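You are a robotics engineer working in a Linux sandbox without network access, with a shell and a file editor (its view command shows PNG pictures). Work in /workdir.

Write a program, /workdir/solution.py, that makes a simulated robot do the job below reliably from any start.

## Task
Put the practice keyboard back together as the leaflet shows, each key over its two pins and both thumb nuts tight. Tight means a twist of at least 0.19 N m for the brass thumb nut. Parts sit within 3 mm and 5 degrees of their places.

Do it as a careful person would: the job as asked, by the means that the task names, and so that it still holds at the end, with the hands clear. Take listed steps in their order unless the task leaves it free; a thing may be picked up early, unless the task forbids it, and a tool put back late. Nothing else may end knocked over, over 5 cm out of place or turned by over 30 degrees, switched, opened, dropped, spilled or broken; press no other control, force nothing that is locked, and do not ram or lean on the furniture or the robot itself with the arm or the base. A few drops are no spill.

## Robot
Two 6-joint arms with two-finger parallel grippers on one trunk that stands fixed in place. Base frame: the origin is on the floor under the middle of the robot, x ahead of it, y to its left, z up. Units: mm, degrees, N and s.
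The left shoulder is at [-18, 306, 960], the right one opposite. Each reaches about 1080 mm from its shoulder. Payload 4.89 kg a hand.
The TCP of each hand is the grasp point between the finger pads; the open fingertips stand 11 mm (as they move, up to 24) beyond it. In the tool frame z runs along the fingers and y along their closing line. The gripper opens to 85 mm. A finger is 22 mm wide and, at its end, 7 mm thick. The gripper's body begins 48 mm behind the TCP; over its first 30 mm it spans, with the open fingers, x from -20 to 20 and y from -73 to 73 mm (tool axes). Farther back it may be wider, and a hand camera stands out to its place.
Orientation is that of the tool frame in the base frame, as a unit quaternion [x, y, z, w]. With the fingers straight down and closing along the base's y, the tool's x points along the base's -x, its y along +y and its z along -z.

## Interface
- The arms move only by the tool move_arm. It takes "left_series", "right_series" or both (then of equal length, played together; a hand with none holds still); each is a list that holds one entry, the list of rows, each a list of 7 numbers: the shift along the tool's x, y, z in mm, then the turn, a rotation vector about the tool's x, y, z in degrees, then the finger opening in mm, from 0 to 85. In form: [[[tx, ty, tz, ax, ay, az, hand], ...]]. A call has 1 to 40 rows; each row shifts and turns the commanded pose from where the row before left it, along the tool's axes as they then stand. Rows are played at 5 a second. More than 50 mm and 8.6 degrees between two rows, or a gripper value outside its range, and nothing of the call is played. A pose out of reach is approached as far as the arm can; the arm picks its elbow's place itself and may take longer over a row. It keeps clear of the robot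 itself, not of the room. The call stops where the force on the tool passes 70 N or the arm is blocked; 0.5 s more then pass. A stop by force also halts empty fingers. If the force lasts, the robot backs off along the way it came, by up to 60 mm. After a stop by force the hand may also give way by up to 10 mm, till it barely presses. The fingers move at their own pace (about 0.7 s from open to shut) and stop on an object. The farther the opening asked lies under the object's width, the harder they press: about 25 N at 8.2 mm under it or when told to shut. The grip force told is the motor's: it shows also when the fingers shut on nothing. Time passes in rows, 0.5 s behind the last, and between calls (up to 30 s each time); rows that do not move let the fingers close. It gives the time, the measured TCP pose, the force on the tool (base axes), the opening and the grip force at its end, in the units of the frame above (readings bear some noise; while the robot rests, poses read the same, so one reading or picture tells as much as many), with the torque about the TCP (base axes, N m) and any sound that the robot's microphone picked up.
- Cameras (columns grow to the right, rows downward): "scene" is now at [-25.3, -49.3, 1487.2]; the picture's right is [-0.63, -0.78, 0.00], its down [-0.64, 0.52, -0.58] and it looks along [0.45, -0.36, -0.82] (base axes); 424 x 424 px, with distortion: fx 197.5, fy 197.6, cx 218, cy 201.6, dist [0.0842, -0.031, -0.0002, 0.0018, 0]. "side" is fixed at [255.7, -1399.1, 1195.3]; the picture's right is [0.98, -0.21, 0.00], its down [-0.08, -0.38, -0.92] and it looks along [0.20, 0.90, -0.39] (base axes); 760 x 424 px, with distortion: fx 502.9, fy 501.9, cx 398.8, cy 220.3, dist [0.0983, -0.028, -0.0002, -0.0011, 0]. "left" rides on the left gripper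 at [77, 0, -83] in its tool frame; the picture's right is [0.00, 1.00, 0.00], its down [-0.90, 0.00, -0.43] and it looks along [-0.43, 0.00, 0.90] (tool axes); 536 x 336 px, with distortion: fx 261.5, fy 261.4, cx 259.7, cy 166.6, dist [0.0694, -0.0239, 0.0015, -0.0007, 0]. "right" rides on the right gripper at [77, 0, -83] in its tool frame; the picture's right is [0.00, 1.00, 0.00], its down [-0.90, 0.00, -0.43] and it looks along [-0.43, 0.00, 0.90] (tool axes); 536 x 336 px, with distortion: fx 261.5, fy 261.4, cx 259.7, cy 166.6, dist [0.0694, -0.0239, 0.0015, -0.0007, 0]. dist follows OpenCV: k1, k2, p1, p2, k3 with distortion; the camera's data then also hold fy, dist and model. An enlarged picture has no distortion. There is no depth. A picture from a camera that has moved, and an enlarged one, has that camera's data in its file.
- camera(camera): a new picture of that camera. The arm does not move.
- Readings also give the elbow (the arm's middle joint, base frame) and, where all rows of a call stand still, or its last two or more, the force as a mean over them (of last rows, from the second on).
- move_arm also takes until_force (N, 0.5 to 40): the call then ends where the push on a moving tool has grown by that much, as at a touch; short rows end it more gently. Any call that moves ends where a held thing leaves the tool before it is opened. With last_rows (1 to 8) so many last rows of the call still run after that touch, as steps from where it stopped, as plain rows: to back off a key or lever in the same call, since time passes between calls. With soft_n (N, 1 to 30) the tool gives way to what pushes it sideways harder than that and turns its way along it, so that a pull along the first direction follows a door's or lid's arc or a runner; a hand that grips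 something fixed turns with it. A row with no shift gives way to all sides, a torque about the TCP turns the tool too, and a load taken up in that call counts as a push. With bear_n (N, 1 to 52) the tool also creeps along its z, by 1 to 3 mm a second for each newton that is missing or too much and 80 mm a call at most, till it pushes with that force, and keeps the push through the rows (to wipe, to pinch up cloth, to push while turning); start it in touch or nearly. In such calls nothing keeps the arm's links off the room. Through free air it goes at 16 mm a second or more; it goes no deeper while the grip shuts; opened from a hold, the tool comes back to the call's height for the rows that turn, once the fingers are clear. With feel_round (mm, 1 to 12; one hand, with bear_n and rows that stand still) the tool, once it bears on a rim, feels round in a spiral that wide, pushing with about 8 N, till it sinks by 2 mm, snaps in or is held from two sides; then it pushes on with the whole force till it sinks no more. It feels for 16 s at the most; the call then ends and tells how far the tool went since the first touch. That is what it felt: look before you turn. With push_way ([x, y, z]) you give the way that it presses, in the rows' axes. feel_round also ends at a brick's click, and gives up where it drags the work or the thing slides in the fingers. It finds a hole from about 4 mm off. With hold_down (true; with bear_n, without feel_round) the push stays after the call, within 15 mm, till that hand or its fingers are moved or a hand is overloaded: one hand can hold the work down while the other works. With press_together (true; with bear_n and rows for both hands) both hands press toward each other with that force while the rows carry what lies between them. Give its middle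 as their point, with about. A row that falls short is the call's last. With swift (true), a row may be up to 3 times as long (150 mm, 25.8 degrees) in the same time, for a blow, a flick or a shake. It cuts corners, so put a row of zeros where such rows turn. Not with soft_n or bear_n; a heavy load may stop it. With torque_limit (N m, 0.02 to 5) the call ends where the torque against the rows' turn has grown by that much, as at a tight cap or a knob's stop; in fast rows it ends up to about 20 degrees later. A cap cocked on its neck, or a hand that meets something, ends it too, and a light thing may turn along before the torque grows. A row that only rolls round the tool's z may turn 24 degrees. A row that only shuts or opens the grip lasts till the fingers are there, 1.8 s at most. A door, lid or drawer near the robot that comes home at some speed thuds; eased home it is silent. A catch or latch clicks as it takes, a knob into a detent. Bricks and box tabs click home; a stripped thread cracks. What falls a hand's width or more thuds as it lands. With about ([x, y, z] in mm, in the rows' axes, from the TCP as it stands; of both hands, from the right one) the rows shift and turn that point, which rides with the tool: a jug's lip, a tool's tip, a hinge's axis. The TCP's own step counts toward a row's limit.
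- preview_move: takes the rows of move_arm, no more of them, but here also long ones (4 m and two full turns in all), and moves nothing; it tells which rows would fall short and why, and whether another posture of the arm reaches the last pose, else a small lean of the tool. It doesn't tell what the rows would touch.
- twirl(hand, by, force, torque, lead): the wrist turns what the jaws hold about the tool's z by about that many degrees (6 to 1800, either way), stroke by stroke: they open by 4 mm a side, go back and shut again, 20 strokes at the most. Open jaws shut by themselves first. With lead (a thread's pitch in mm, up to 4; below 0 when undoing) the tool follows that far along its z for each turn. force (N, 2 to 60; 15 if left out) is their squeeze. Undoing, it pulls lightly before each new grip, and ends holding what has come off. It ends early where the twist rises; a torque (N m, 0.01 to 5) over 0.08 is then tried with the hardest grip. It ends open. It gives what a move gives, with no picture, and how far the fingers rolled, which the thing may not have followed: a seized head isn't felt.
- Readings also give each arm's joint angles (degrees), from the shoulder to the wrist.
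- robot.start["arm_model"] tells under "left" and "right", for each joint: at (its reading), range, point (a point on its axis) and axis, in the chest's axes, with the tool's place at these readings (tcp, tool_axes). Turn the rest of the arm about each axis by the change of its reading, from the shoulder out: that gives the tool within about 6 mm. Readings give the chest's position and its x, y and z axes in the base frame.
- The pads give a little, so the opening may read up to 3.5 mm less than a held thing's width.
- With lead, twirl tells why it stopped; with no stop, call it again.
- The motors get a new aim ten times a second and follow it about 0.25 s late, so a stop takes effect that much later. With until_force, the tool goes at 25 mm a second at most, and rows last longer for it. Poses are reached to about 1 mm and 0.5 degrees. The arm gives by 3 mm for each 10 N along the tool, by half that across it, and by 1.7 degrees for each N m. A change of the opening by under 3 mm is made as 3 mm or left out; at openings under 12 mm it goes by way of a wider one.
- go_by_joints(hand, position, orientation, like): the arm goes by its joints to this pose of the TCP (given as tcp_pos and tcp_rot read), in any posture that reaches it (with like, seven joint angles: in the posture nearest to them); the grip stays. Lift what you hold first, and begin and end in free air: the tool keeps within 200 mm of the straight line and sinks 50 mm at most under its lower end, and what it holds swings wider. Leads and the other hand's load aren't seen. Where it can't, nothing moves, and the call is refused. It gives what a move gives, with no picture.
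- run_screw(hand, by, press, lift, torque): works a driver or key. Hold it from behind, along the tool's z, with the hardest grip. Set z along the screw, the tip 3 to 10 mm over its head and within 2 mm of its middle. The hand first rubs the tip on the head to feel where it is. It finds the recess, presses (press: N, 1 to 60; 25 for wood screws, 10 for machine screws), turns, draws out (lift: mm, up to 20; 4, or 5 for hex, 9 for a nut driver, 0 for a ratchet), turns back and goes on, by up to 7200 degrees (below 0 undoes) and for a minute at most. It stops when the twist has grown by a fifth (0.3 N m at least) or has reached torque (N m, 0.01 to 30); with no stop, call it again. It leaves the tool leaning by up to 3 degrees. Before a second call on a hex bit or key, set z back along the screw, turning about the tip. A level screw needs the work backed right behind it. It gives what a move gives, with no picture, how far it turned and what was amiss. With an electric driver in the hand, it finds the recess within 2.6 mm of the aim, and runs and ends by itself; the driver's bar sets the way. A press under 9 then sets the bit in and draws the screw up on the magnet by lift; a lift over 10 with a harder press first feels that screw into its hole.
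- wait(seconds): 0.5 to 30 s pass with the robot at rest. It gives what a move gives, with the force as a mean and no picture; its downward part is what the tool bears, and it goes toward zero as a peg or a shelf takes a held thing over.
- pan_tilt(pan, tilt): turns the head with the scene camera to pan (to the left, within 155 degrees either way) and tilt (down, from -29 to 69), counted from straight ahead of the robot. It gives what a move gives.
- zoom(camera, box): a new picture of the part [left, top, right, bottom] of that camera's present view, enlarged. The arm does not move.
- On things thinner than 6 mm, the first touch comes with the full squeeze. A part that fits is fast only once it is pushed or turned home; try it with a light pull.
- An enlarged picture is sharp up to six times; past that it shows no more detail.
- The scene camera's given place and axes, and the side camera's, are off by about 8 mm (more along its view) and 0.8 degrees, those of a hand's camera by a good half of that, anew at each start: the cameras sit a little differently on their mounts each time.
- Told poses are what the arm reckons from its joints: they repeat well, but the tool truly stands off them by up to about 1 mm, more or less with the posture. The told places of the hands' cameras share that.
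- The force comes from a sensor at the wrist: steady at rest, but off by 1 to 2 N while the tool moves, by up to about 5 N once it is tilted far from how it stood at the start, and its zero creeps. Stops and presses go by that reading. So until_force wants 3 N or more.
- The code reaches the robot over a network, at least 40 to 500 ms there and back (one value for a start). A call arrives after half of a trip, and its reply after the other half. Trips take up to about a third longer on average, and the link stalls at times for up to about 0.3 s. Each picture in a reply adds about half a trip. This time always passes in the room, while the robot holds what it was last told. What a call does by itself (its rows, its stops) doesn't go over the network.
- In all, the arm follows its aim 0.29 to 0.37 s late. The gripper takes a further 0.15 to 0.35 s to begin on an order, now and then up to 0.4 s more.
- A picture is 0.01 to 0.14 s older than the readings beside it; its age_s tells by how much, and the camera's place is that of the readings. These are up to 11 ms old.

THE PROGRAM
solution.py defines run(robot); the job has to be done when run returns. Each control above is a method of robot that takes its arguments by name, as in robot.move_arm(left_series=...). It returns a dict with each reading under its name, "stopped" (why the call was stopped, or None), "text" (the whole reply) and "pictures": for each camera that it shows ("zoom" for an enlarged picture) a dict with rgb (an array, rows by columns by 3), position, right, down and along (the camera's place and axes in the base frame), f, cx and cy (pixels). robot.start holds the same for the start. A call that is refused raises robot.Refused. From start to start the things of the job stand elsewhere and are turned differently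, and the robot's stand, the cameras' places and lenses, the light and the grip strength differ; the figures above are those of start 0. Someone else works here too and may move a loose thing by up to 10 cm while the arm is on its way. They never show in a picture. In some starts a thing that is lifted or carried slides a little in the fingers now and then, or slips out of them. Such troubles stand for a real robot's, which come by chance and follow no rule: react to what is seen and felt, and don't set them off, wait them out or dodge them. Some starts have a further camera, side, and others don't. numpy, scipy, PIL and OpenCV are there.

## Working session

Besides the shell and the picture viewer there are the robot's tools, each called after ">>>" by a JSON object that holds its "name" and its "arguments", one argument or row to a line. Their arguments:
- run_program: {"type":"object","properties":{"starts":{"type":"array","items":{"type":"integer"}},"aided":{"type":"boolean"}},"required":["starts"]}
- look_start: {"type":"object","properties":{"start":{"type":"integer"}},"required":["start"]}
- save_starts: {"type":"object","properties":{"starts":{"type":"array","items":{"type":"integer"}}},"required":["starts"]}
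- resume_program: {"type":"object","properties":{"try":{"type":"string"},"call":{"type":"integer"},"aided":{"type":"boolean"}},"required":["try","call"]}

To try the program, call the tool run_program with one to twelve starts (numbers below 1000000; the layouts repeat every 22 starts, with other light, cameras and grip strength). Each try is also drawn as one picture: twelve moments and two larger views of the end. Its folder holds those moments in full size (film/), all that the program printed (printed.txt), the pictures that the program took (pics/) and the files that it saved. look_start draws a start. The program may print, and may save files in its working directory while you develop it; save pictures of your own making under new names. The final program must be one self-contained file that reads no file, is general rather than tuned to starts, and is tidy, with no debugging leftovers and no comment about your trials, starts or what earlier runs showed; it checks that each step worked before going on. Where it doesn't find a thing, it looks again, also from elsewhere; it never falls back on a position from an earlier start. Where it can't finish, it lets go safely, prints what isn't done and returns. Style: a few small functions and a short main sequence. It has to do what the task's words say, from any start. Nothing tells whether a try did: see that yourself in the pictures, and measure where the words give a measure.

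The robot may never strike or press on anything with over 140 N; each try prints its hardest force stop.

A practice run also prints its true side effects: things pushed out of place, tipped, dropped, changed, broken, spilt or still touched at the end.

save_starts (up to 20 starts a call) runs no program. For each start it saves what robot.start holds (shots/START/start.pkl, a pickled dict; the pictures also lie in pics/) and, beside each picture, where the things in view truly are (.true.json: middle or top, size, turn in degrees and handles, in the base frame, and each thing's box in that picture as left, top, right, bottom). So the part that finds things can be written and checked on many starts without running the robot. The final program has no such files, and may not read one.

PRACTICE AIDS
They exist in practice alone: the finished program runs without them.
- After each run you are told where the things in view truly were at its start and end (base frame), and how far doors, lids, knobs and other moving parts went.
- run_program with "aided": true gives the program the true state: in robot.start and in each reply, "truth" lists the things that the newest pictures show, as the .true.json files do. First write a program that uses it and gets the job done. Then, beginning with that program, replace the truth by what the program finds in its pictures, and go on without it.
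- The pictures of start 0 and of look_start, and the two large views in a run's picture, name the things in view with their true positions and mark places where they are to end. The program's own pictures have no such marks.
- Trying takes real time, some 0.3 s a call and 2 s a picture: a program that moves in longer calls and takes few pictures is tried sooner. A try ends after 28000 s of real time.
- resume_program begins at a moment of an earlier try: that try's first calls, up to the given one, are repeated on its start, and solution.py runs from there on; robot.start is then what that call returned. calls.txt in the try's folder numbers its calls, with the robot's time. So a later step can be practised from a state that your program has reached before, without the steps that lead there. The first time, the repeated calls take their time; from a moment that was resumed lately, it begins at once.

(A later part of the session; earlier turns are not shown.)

```bash
cd /workdir && sed -n 1,520p solution.py
```

```text
"""Puts the practice keyboard back together in the order of its leaflet.

Lengths are in mm and angles in degrees. A pose is a 4 x 4 matrix in the base frame.
Things are found by fitting the edges of their shapes to the hand cameras' pictures.
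"""
import functools
import itertools
from collections import Counter, namedtuple
from contextlib import suppress

import cv2
import numpy as np
from scipy import ndimage
from scipy.optimize import least_squares
from scipy.spatial.transform import Rotation

inv = np.linalg.inv
norm = np.linalg.norm


class Trouble(Exception):
    """A step did not work out."""


class OutOfReach(Trouble):
    """An arm fell short of its goal."""


# ---------------------------------------------------------------- poses

def shift(x=0.0, y=0.0, z=0.0):
    pose = np.eye(4)
    pose[:3, 3] = x, y, z
    return pose


def turn(x=0.0, y=0.0, z=0.0):
    pose = np.eye(4)
    pose[:3, :3] = cv2.Rodrigues(np.radians([x, y, z]).astype(float))[0]
    return pose


def from_six(six):
    return shift(*six[:3]) @ turn(*six[3:6])


def to_six(pose):
    return np.r_[pose[:3, 3], Rotation.from_matrix(pose[:3, :3]).as_rotvec(degrees=True)]


def apply(pose, points):
    return np.asarray(points, float) @ pose[:3, :3].T + pose[:3, 3]


def unit(vectors):
    return vectors / np.maximum(norm(vectors, axis=-1, keepdims=True), 1e-9)


def heading(vector):
    return np.degrees(np.arctan2(vector[1], vector[0]))


def angle(a, b):
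    return np.degrees(np.arccos(np.clip(unit(np.asarray(a, float)) @ unit(np.asarray(b, float)), -1, 1)))


def at_height(pose, z):
    return shift(z=z - pose[2, 3]) @ pose


def corners(boxes):
    """The corners of boxes given as (x0, x1, y0, y1, z0, z1)."""
    return np.array([c for b in boxes for c in itertools.product(b[0:2], b[2:4], b[4:6])], float)


def to_walls(points, boxes):
    """The way from each point to the boxes' low and high walls, by axis, box and point."""
    walls, points = np.asarray(boxes, float).T.copy()[..., None], points.T.copy()[:, None]
    return walls[0::2] - points, walls[1::2] - points


def distance(points, boxes):
    """Each point's distance from the nearest box; below zero inside it."""
    low, high = to_walls(points, boxes)
    out = np.maximum(low, -high)
    return (norm(np.maximum(out, 0), axis=0) + np.minimum(out.max(0), 0)).min(0)


def blocked(points, eye, boxes, grow):
    """Which points the boxes, grown all round, hide from the eye."""
    low, high = to_walls(points, boxes)
    ray = (eye - points + 1e-9).T.copy()[:, None]
    a, b = (low - grow) / ray, (high + grow) / ray
    return (np.maximum(np.minimum(a, b).max(0), 0) < np.minimum(np.maximum(a, b).min(0), 1)).any(0)


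# ---------------------------------------------------------------- the kit's shapes

def box_edges(boxes, spacing):
    """Samples of the outer edges of joined boxes: rows of point, direction and the two faces' normals."""
    axes, rows = np.eye(3), []
    for box, k, i, j in itertools.product(np.reshape(boxes, (-1, 3, 2)), range(3), (0, 1), (0, 1)):
        a, b = (k + 1) % 3, (k + 2) % 3
        length = box[k, 1] - box[k, 0]
        count = int(max(length / spacing, min(length / (1.7, 3, 5)[k], 8)))
        for along in np.linspace(*box[k], count + 2)[1:-1]:
            point = axes[k] * along + axes[a] * box[a, i] + axes[b] * box[b, j]
            rows.append([point, axes[k], axes[a] * (2 * i - 1), axes[b] * (2 * j - 1)])
    rows = np.array(rows)
    aside = 0.2 * (rows[:, 2] - rows[:, 3])
    return rows[(distance(rows[:, 0] + aside, boxes) > 0) & (distance(rows[:, 0] - aside, boxes) > 0)]


def ring(x, y, z, radius, face=1, rim=False):
    """Edge samples of a circle on an upper or lower face, or round its rim."""
    rows = []
    for a in np.linspace(0, 2 * np.pi, 30 if rim else 14, endpoint=False):
        out, up = np.array([np.cos(a), np.sin(a), 0]), (0, 0, face)
        rows.append([out * radius + (x, y, z), np.cross(up, out), out if rim else up, up])
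    return np.array(rows)


def slot(x, y, z, width, length, face=1):
    """Edge samples of a rectangular hole in an upper or lower face."""
    rows = box_edges([(x - width / 2, x + width / 2, y - length / 2, y + length / 2, z - 1, z)], max(1.8, length / 6))
    rows = rows[rows[:, 0, 2] == z]
    rows[:, 2:] = 0, 0, face
    return rows


class Shape:
    """A thing's solid, the edges that show on it, and its marks: spots with a colour of their own.

    A part's y runs along it and its z up. The fingers close along x on its last box.
    """

    def __init__(self, name, colour, boxes, lines=(), marks=(), spacing=12.0, solid=True):
        self.name, self.colour, self.boxes, self.marks = name, colour, np.array(boxes, float), marks
        outline = box_edges(self.boxes, spacing)
        self.edges = np.vstack([*[outline] * solid, *lines])
        self.corners = corners(boxes)
        self.skin = np.vstack([self.corners, outline[:, 0]])
        self.size = np.ptp(self.corners, axis=0)
        self.middle = self.corners.min(0) + self.size / 2


class Thing:
    def __init__(self, shape, pose):
        self.shape, self.pose = shape, pose

    @property
    def middle(self):
        return apply(self.pose, self.shape.middle)

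    @property
    def corners(self):
        return apply(self.pose, self.shape.corners)

    def distance(self, points):
        return distance(apply(inv(self.pose), points), self.shape.boxes)

    def gap(self, other):
        return min(a.distance(apply(b.pose, b.shape.skin)).min() for a, b in ((self, other), (other, self)))

    def overlaps(self, other):
        spine = self.shape.middle + np.linspace(-0.35, 0.35, 9)[:, None] * self.shape.size * (0, 1, 0)
        return other.distance(apply(self.pose, spine)).min() < 2


def joined(parts):
    """One shape for things that lie square to each other, or nearly so."""
    boxes = [np.sort(apply(part.pose, corners([box])), 0)[3:5].T.ravel() for part in parts for box in part.shape.boxes]
    lines = [part.shape.edges @ part.pose[:3, :3].T + np.outer((1, 0, 0, 0), part.pose[:3, 3]) for part in parts]
    return Shape('keyboard', None, boxes, lines, solid=False)


def hole(x, y, z, kind='hole'):
    return (x, y, z), (x, y - 14 * np.sign(y), z), 1 if z else -1, kind


def white_key(name, dot, offset, tail):
    return Shape(f'{name} dot key', 'white',
                 [(-11.25, 11.25, -78, -32, 0, 20), (offset - tail / 2, offset + tail / 2, -32, 82, 0, 20)],
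                 [ring(0, -60, 20, 7.5), slot(offset, 50, 20, 5.5, 6.4), slot(offset, 50, 0, 5.5, 6.4, -1),
                  slot(0, -54, 0, 6.5, 14, -1)],
                 [((x, -60, 20), (x, -44, 20), 1, dot) for x in (-6, 6)]
                 + [hole(offset, 50, 20), hole(offset, 50, 0), hole(0, -54, 0), hole(6, -60, 0, 'no hole')])


MAT = Shape('mat', None, [(-439.5, 439.5, -189.5, 189.5, -9, 0)], [slot(0, 0, 0, 867.4, 367.4)], spacing=30)
FRAME = Shape('key frame', 'red', [(-122, 122, -88, 88, 0, 14), (-94, 94, -66, -8, 14, 26.5), (-94, 94, 38, 62, 14, 26.5)],
              [slot(0, -37, 14, 188, 58), slot(0, 50, 14, 188, 24), ring(-106, 72, 76, 2), ring(106, 72, 76, 2)], spacing=8)
PINS = Shape('pins', None, [(-109, -103, 69, 75, 14, 76), (103, 109, 69, 75, 14, 76), (-89, 85, 48, 52, 26.5, 54),
                            (-76, 53, -20, -14, 26.5, 37.5)])
KEYS = [white_key('red', 'red', -4.7, 13.1), white_key('orange', 'orange', 0, 13.1),
        white_key('yellow', 'yellow', 4.7, 13.1), white_key('green', 'green', -5.04, 12.43),
        white_key('teal', 'teal', -1.68, 12.43), white_key('blue', 'blue', 1.68, 12.43),
        white_key('purple', 'purple', 5.04, 12.43), white_key('wide red', 'red', 0, 22.5)]
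BLACK = Shape('black key', 'black', [(-6, 6, -30.5, 81.6, 0, 20), (-5.5, 5.5, -29.5, 41, 20, 31)],
              [box_edges([(-6, 6, -30.5, 81.6, 0, 20), (-4.6, 4.6, -28.9, 40.3, 20, 31.2)], 12),
               slot(0, 50, 20, 5.6, 6.8), slot(0, 50, 0, 5.6, 6.8, -1)], solid=False)
STRIP = Shape('contact strip', 'green', [(-12, 12, -90, 90, 0, 1.8), (-6, 6, -72, 72, 1.8, 9.8)],
              [ring(0, y, 1.8, 3) for y in (-80, 80)], [((0, y, 1.8), (0, y / 2, 9.8), 1, 'green') for y in (-86, 86)])
CHEEK = Shape('cheek block', 'brown', [(-11, 11, -77.5, 82, 0, 34)], [ring(0, 71.5, 34, 3.45), ring(0, 71.5, 0, 3.45, -1)],
              [hole(0, 72, 34), hole(0, 72, 0), hole(0, -54, 0), hole(0, -54, 34, 'no hole')])
RAIL = Shape('rail', 'brown', [(-11, 11, -116.75, 116.75, 0, 12)], [ring(0, y, 12, 3.45) for y in (-106, 106)],
             [hole(0, y, 12) for y in (-106, 106)])
NUT = Shape('thumb nut', 'brass', [(-9, 9, -9, 9, 0, 12), (-3, 3, -12.3, 12.3, 0, 12), (-12.3, 12.3, -3, 3, 0, 12)],
            [ring(0, 0, 12, 12.65, rim=True), ring(0, 0, 2, 12.65, -1, rim=True), ring(0, 0, 12, 3.25),
             ring(0, 0, 0, 8, -1), ring(0, 0, 0, 3.25, -1)], solid=False)
TABLE = Shape('table', None, [(-480, 480, -220, 600, -40, -9), (-700, 700, 305, 600, -9, 110)], spacing=60)
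LEAFLET = Shape('leaflet', None, [(-215, 215, 0, 150, -80, 340)], [box_edges([(-211, 211, 0, 1, 0, 297)], 12)],
                spacing=15, solid=False)
BACKDROP = Shape('room for the leaflet', None, [(-340, 340, 0, 150, -80, 340)], spacing=15)
LEANING = shift(0, 205, -9) @ turn(x=-30)
TWINS = {STRIP: (0, 180), RAIL: (0, 180), NUT: range(0, 360, 30)}

THREAD_STARTS = [shift(x, 72, 67) for x in (-106, 106)]
THREAD_END, THREAD_PITCH = 61.0, 1.0
FIRM, TIGHT = 0.28, 0.2  # N m: the twist aimed at, and the 0.19 asked for plus the sensor's noise


def way_down(pin, neighbour=0, x=0.0, y=0.0):
    """Points over a seat, from the height of its first pin on. They swerve round the edge of a neighbour's top."""
    return [(0, 0, pin)] + [(x, y, neighbour + 3), (x, y, neighbour - 2), (0, 0, neighbour / 2)] * bool(neighbour)


# The leaflet's steps: a part, its seat on the frame, and its way there.
STEPS = ([(STRIP, shift(0, 15, 14) @ turn(z=90), way_down(9))]
         + [(key, shift(-82.25 + 23.5 * k, 0, 26.5), way_down(27.5, 20, x=0.7)) for k, key in enumerate(KEYS)]
         + [(BLACK, shift(x, 0, 26.5), way_down(27.5, 20, y=1.0)) for x in (-72.85, -44.65, -3.36, 23.5, 50.36)]
         + [(CHEEK, shift(106 * side, 0, 15), way_down(61, 32, x=0.8 * side)) for side in (-1, 1)]
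         + [(RAIL, shift(0, 72, 49) @ turn(z=90), way_down(27))]
         + [(NUT, start, way_down(9)) for start in THREAD_STARTS])


# ---------------------------------------------------------------- arms and cameras

UP = np.array([0.0, 0.0, 1.0])
DOWN = turn(y=180)
CAMERA = shift(77, 0, -83) @ turn(y=-25.4) @ turn(z=90)
WIDE_OPEN = 85.0
MAT_HEIGHT = 759.0
CRUISE = MAT_HEIGHT + 95


def tip_reach(opening):
    """How far the fingertips stand beyond the TCP."""
    return np.sqrt(58.0 ** 2 - (opening / 2 - 5) ** 2) - 33.7


def hand_boxes(opening):
    """Pads, finger backs, linkage, body and camera, in the tool's axes."""
    y, z = opening / 2, tip_reach(opening)
    side = [(-11, 11, y, y + 7, z - 38, z), (-8, 8, y + 7, y + 13.5, z - 38, z - 6.5),
            (-18, 18, max(y - 8, min(y, 13)), y + 33, z - 56, z - 39), (-19, 19, min(y, 13), 65 + y / 4, -90, z - 56)]
    other = [(x0, x1, -y1, -y0, z0, z1) for x0, x1, y0, y1, z0, z1 in side]
    return side + other + [(-20, 20, -15, 15, -90, -50), (-40, 40, -40, 40, -200, -90), (40, 100, -16, 16, -125, -80)]


class View:
    """An enlarged picture, with the camera that took it."""

    def __init__(self, picture, arm=None):
        self.rgb = picture['rgb'].astype(np.float32)
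        self.f, self.centre = picture['f'], np.array([picture['cx'], picture['cy']])
        self.size = np.array(self.rgb.shape[1::-1])
        self.told = shift(*picture['position'])
        axes = np.column_stack([picture[k] for k in ('right', 'down', 'along')])
        self.told[:3, :3] = Rotation.from_matrix(axes).as_matrix()
        self.mount = arm.mount if arm else np.eye(4)
        self.tool = arm.pose if arm else None
        self.fingers = [hand_boxes(arm.width + 6 * (k % 4 > 1))[k] for k in range(8)] if arm else None

    @property
    def pose(self):
        return self.told @ self.mount

    def project(self, points):
        pose = self.pose
        local = (points - pose[:3, 3]) @ pose[:3, :3]
        return local[..., :2] / np.maximum(local[..., 2:], 1.0) * self.f + self.centre

    def shows(self, points):
        """Which points lie in the picture and not behind the fingers."""
        pixels = self.project(points)
        inside = ((pixels > 2) & (pixels < self.size - 3)).all(1)
        if self.fingers and inside.any():
            back = inv(self.tool)
            inside[inside] = ~blocked(apply(back, points[inside]), apply(back, self.pose[:3, 3]), self.fingers, 0.8)
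        return inside

    def colours(self, pixels):
        flat = pixels.reshape(len(pixels), -1, 2).astype(np.float32)
        found = cv2.remap(self.rgb, flat, None, cv2.INTER_LINEAR, borderMode=cv2.BORDER_REPLICATE)
        return found.reshape(*pixels.shape[:-1], 3)


class Arm:
    """One arm with its gripper and camera. `aim` is the commanded pose, `pose` the measured one,
    `held` the part in the fingers, in the tool's axes, and `barred` the goals that it lately could not get to."""

    def __init__(self, robot, name):
        self.robot, self.name = robot, name
        self.side = 1.0 if name == 'left' else -1.0
        self.base = np.add(robot.start['arm_model'][name]['point'][0], robot.start['chest position'])
        self.lens = robot.start['pictures'][name]
        self.mount, self.calibrated, self.held, self.barred = np.eye(4), False, None, []
        self.read(robot.start)
        self.aim, self.opening = self.pose.copy(), min(self.width, WIDE_OPEN)

    def read(self, reply):
        self.pose = shift(*reply[self.name + '_tcp_pos'])
        self.pose[:3, :3] = Rotation.from_quat(reply[self.name + '_tcp_rot']).as_matrix()
        self.width = reply[self.name + '_width']
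        self.force = np.array(reply.get(self.name + '_mean force', reply[self.name + '_force']))
        self.reply = reply

    def posture(self, pose):
        """The span from shoulder to wrist, the wrist's two last angles, and the wrist's two joints."""
        mirror = np.array([1.0, -self.side, 1.0])
        y, z = pose[:3, 1] * mirror * -self.side, pose[:3, 2] * mirror
        wrist = (pose[:3, 3] - self.base) * mirror - 242 * z
        pan = np.arctan2(wrist[1], wrist[0]) - np.arcsin(min(1.0, 134 / norm(wrist[:2])))
        across = np.array([-np.sin(pan), np.cos(pan), 0.0])
        link = unit(np.cross(z, across))
        inner = wrist - 100 * link
        span = norm(inner) * np.sign(np.cross(inner, across)[2] - 60)
        roll = np.degrees(np.arctan2(link @ y, across @ y / max(norm(np.cross(z, across)), 1e-6)))
        return span, angle(z, -across), roll, np.array([wrist, inner]) * mirror + self.base

    def reaches(self, pose):
        span, bend, roll, _ = self.posture(pose)
        barred = any(norm((pose - goal)[:2, 3]) < 40 and norm(to_six(inv(goal) @ pose)[3:]) < 20 for goal in self.barred)
        return 135 < span < 808 and 25 < bend < 155 and abs(roll) < 171 and not barred

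    def raised(self, pose):
        """The pose, lifted till the hand and what it holds are over everything on the mat."""
        points = np.vstack([corners(hand_boxes(0))] + ([self.held.corners] if self.held else []))
        return shift(z=max(0.0, CRUISE - apply(pose, points)[:, 2].min())) @ pose

    def drawn_out(self, pose):
        """The pose, shifted till the hand is far enough from the shoulder to turn freely."""
        out = (self.posture(pose)[3][0] - self.base) * (1, 1, 0)
        return shift(*unit(out) * max(0.0, 350 - norm(out))) @ pose

    def route(self, start, goal):
        """Poses from the start to the goal, round the shoulder and within the wrist's roll."""
        poses = [start]
        swing = np.cross(start[:3, 2], goal[:3, 2])
        swing = unit(swing) * angle(start[:3, 2], goal[:3, 2])
        rolls = self.posture(start)[2], self.posture(goal)[2]
        ends = start[:3, 3] - self.base, goal[:3, 3] - self.base
        nearest = min(norm(ends[0][:2]), norm(ends[1][:2]), 380)
        for t in np.linspace(0, 1, 13)[1:-1]:
            place = (1 - t) * ends[0] + t * ends[1]
            place[:2] *= max(1.0, nearest / norm(place[:2]))
            pose = turn(*swing * t) @ start
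            pose[:3, 3] = place + self.base
            missing = (1 - t) * rolls[0] + t * rolls[1] - self.posture(pose)[2]
            poses.append(pose @ turn(z=-self.side * missing))
        return poses + [goal]

    def way_to(self, goal):
        """Poses toward the goal that stay over everything on the mat."""
        return [self.raised(pose) for pose in self.route(self.drawn_out(self.aim), self.drawn_out(goal)) + [goal]]

    def rows(self, poses):
        return [[*to_six(inv(a) @ b).round(4).tolist(), self.opening] for a, b in zip(poses, poses[1:])]

    def has_way(self, goal):
        """Asks the robot whether the arm gets to the goal and a little beyond it, once the other arm is out of the way."""
        beyond = shift(*unit((self.base - goal[:3, 3]) * (1, 1, 0)) * 10 - 3 * UP) @ goal
        rows = self.rows([self.aim, *self.way_to(goal), beyond])
        text = self.robot.preview_move(**{self.name + '_series': [rows]})['text']
        if 'fall short' in text and 'other arm' not in text:
            self.barred.append(goal)
        return self.reaches(goal)

    def move(self, poses, opening=None, step=40.0, rest=0, **options):
        """Goes through the poses in even rows. Tells why it was stopped, if it was."""
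        self.opening = self.opening if opening is None else float(np.clip(opening, 0, WIDE_OPEN))
        poses = [self.aim] + list(poses)
        legs = [to_six(inv(a) @ b) for a, b in zip(poses, poses[1:])]
        marks = np.cumsum([0] + [max(norm(leg[:3]) / step, norm(leg[3:]) / 8, 1e-6) for leg in legs])
        stops = []
        for at in np.interp(np.linspace(0, marks[-1], int(np.ceil(marks[-1])) + 1), marks, range(len(marks))):
            k = min(int(at), len(legs) - 1)
            stops.append(poses[k] @ from_six(legs[k] * (at - k)))
        stops += stops[-1:] * rest
        rows = self.rows(stops)
        for first in range(0, len(rows), 40):
            self.read(self.robot.move_arm(**{self.name + '_series': [rows[first:first + 40]]}, **options))
            self.aim = self.pose.copy() if 'bear_n' in options else stops[min(first + 40, len(rows))]
            stalled = norm((self.aim - self.pose)[:3, 3]) > 10 and not self.reply['stopped']
            if stalled or 'out of reach' in self.reply['text']:
                self.aim = self.pose.copy()
                self.barred.append(poses[-1])
                raise OutOfReach(f'the {self.name} arm fell short of its goal')
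            if self.reply['stopped']:
                self.aim = self.pose.copy()
                if "row's line" in self.reply['stopped']:
                    self.aim[:3, :3] = min(stops, key=lambda stop: norm((stop - self.pose)[:3, 3]))[:3, :3]
                break
        return self.reply['stopped']

    def go(self, *poses, **options):
        """A move through free air."""
        stopped = self.move(poses, **options)
        if stopped:
            raise Trouble(f'the {self.name} arm was {stopped}')

    def twirl(self, **options):
        self.read(self.robot.twirl(hand=self.name, **options))
        self.aim, self.opening = self.pose.copy(), self.width
        return self.reply['stopped']

    def look(self, points=None):
        """A picture of the whole view, or enlarged round the given points."""
        size = np.array(self.lens['rgb'].shape[1::-1])
        low, high = np.zeros(2), size
        if points is not None:
            local = apply(inv(self.pose @ CAMERA @ self.mount), points)
            pixels = local[:, :2] / np.maximum(local[:, 2:], 1.0) * self.lens['f'] + [self.lens['cx'], self.lens['cy']]
            low = np.clip(pixels.min(0) - 12, 0, size - 40)
            high = np.clip(pixels.max(0) + 12, low + 40, size)
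        reply = self.robot.zoom(camera=self.name, box=[int(v) for v in (*low, *high)])
        return View(reply['pictures']['zoom'], self)


# ---------------------------------------------------------------- finding the mat

def blueness(rgb):
    return (rgb[..., 2] - rgb[..., 0]) / (rgb[..., 2] + rgb[..., 0] + 20)


def ground_grid(pose, half_x, half_y, step):
    x, y = np.meshgrid(np.arange(-half_x, half_x + step, step), np.arange(-half_y, half_y + step, step))
    return apply(pose, np.stack([x, y, 0 * x], -1))


def spot_mat(views, near):
    """The mat is the rectangle that is much bluer than the wood round it. Its y points away from the robot."""
    woods, scored = [np.percentile(blueness(view.rgb), 10) for view in views], []
    for yaw in np.arange(-90, 90, 2.0):
        grid = ground_grid(near @ turn(z=yaw), 900, 650, 10)
        votes = []
        for view, wood in zip(views, woods):
            rgb = view.colours(view.project(grid))
            blue, shown = blueness(rgb) - wood, view.shows(grid.reshape(-1, 3)).reshape(grid.shape[:2])
            votes.append(shown * (((blue > 0.38) & (blue < 0.75) & (rgb.min(2) > 40)) - 1.0 * (blue < 0.3)))
        vote = np.sum(votes, 0) / np.maximum(np.count_nonzero(votes, axis=0), 1)
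        sums = [cv2.boxFilter(vote, -1, tuple(int(side / 10) + rim for side in MAT.size[:2]), normalize=False)
                for rim in (-10, 0, 10)]
        score = (sums[1] - 0.7 * sums[0]) - (sums[2] - sums[1])
        score[norm(grid - near[:3, 3], axis=2) > 400] = -np.inf
        scored.append((score.max(), shift(*grid.reshape(-1, 3)[score.argmax()] - near[:3, 3]) @ near @ turn(z=yaw)))
    return best(scored)[1]


# ---------------------------------------------------------------- fitting shapes to pictures

def in_sight(thing, points, view, others):
    """Which of a thing's own points the view shows."""
    eye, world = view.pose[:3, 3], apply(thing.pose, points)
    seen = view.shows(world) & ~blocked(points, apply(inv(thing.pose), eye), thing.shape.boxes, -0.1)
    for other in others:
        if seen.any() and norm(other.middle - thing.middle) < (max(other.shape.size) + max(thing.shape.size)) * 0.6:
            back = inv(other.pose)
            seen[seen] = ~blocked(apply(back, world[seen]), apply(back, eye), other.shape.boxes, 0.5)
    return seen


def edge_profiles(thing, view, others, reach):
    """For each edge sample in sight: the contrast along a line across it, that line's step in mm,
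    a pixel's size there, and how the sample moves along the line as the thing moves about its middle."""
    edges, eye = thing.shape.edges, apply(inv(thing.pose), view.pose[:3, 3])
    facing = np.einsum('nkj,nj->nk', edges[:, 2:], unit(eye - edges[:, 0]))
    edges = edges[(facing.max(1) > 0) & (abs(facing.min(1) - 0.06) > 0.06)]
    edges = edges[in_sight(thing, edges[:, 0], view, others)]
    if not len(edges):
        return None
    points, ray = edges[:, 0], edges[:, 0] - eye
    across = unit(np.cross(edges[:, 1], ray))
    pixels, ahead, aside = (view.project(apply(thing.pose, points + d)) for d in (0, edges[:, 1], across))
    along = unit(ahead - pixels)
    normal = along[:, ::-1] * [1, -1]
    per_mm = ((aside - pixels) * normal).sum(1)
    step = np.maximum(reach / 24, 0.4 / abs(per_mm))
    line = pixels[:, None] + np.arange(-24, 25)[:, None] * (normal * (step * per_mm)[:, None])[:, None]
    rgb = view.colours(line[:, None] + np.array([-1.3, 0, 1.3])[:, None, None] * along[:, None, None]).mean(1)
    slope = norm(ndimage.gaussian_filter1d(np.sqrt(rgb + 15), 1.3, axis=1, order=1), axis=2)
    contrast = slope / np.minimum(step * abs(per_mm), 1.0)[:, None]
    lever = np.radians(np.cross(points - thing.shape.middle, across))
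    return contrast, step, 1 / abs(per_mm), np.hstack([across, lever])


def edge_peaks(contrast, step):
    """The places (mm) and weights (0 to 1) of the clearest edges on each line."""
    left, mid, right = contrast[:, :-2], contrast[:, 1:-1], contrast[:, 2:]
    height = mid * ((mid > left) & (mid >= right))
    best = np.argsort(-height, axis=1)[:, :5]
    left, mid, right, height = (np.take_along_axis(a, best, 1) for a in (left, mid, right, height))
    places = best - 23 + 0.5 * (left - right) / np.minimum(left - 2 * mid + right, -1e-6)
    return places.clip(-24, 24) * step[:, None], height ** 2 / (height ** 2 + 0.4 ** 2)


def coarse_step(places, weights, pixel, motion, slack):
    """The move within the slack that lays most samples on edges, by a narrowing random search."""
    draw, moves = np.random.default_rng(0), np.zeros((1, 6))
    squares = np.float32(np.arange(-60, 61) / 3 - places.T.copy()[..., None]) ** 2
    for blur, spread in ((2.0, 0.6), (1.5, 0.3), (1.0, 0.15), (0.7, 0.07)):
        width = np.float32(np.maximum(blur, 0.7 * pixel))[:, None]
        gain = np.exp((np.float32(np.log(weights.T + 1e-6))[..., None] - squares * (0.5 / width ** 2)).max(0))
        tries = moves[draw.integers(len(moves), size=700)] + draw.normal(size=(700, 6)) * slack * spread
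        tries = np.vstack([moves, tries])
        index = (np.float32(motion) @ np.float32(3 * tries.T) + 60.5).clip(0, 120).astype(np.int32)
        score = gain.take(index + 121 * np.arange(len(gain))[:, None]).mean(0) - 0.01 * ((tries / slack) ** 2).sum(1)
        moves = tries[np.argsort(-score)[:25]]
    return moves[0]
```

```bash
cd /workdir/tools && cat t63.py | head -40; nproc; df -h /workdir | tail -1; ls ../runs | tail -30
```

```text
import os;os.environ['OMP_NUM_THREADS']=os.environ['OPENBLAS_NUM_THREADS']='1'
from lib import *
import re
cv2.setNumThreads(1)
part=int(sys.argv[1]);jobs=[]
for f in sorted(sum((glob.glob(f'/workdir/runs/0{n}_*/log.txt') for n in (29,33,34,25)),[]),reverse=True):
    sought=None;c=0
    for l in open(f):
        m=re.search(r'\] sought (\d+)',l)
        if m: sought=int(m[1])
        m=re.search(r'\] stock (\d+) #(\d+)',l)
        if m and sought and c<6: jobs.append((f.split('/')[-2],int(m[2]),sought,int(m[1])));c+=1
if len(sys.argv)>2: jobs=[j for j in jobs if f'{j[0]} {j[1]}\n' in open('/tmp/diffs.txt').readlines()]
print(len(jobs),'jobs',flush=True)
leafs={}
for run,k,sought,have in jobs[part::2]:
    d=kept(run,k);b=bench_from(d);st=d['state'];n=sought-(19-have);old=b.loose[len(b.loose)-n:];b.loose=b.loose[:len(b.loose)-n]
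    if st.get('leaflet') is not None: b.leaflet=Thing(LEAFLET,st['leaflet'])
    else: b.leaflet=spot_leaflet(kept(run,1)['views'],b.mat)[1]
    t0=time.time();new=discover(b.missing(),d['views'],b.mat,b.things(),b.furniture()[2],FAINT if len(d['views'])>3 else FAIR)
    same=lambda a,c:a.shape is c.shape and norm(a.middle-c.middle)<5 and (roll_of(a.pose)==roll_of(c.pose))
    txt=lambda t:(t.shape.name,round(float(getattr(t,'score',0)),2),t.middle.round().astype(int).tolist(),roll_of(t.pose))
    lost=[txt(t) for t in old if not any(same(t,u) for u in new)];won=[txt(t) for t in new if not any(same(t,u) for u in old)]
    print('DIFF' if lost or won else 'same',run,k,len(d['views']),sought,round(time.time()-t0),'old:',lost,'new:',won,flush=True)
2
/dev/vda        252G   14G   68G  17% /
038_start32
038_start36
038_start37
038_start39
039_start142
039_start143
039_start145
039_start146
039_start147
039_start148
039_start149
039_start150
039_start151
039_start152
039_start153
039_start157
040_start145
040_start154
040_start155
040_start156
040_start158
040_start159
040_start160
040_start161
040_start162
040_start163
040_start166
040_start167
041_start160
042_start160
```

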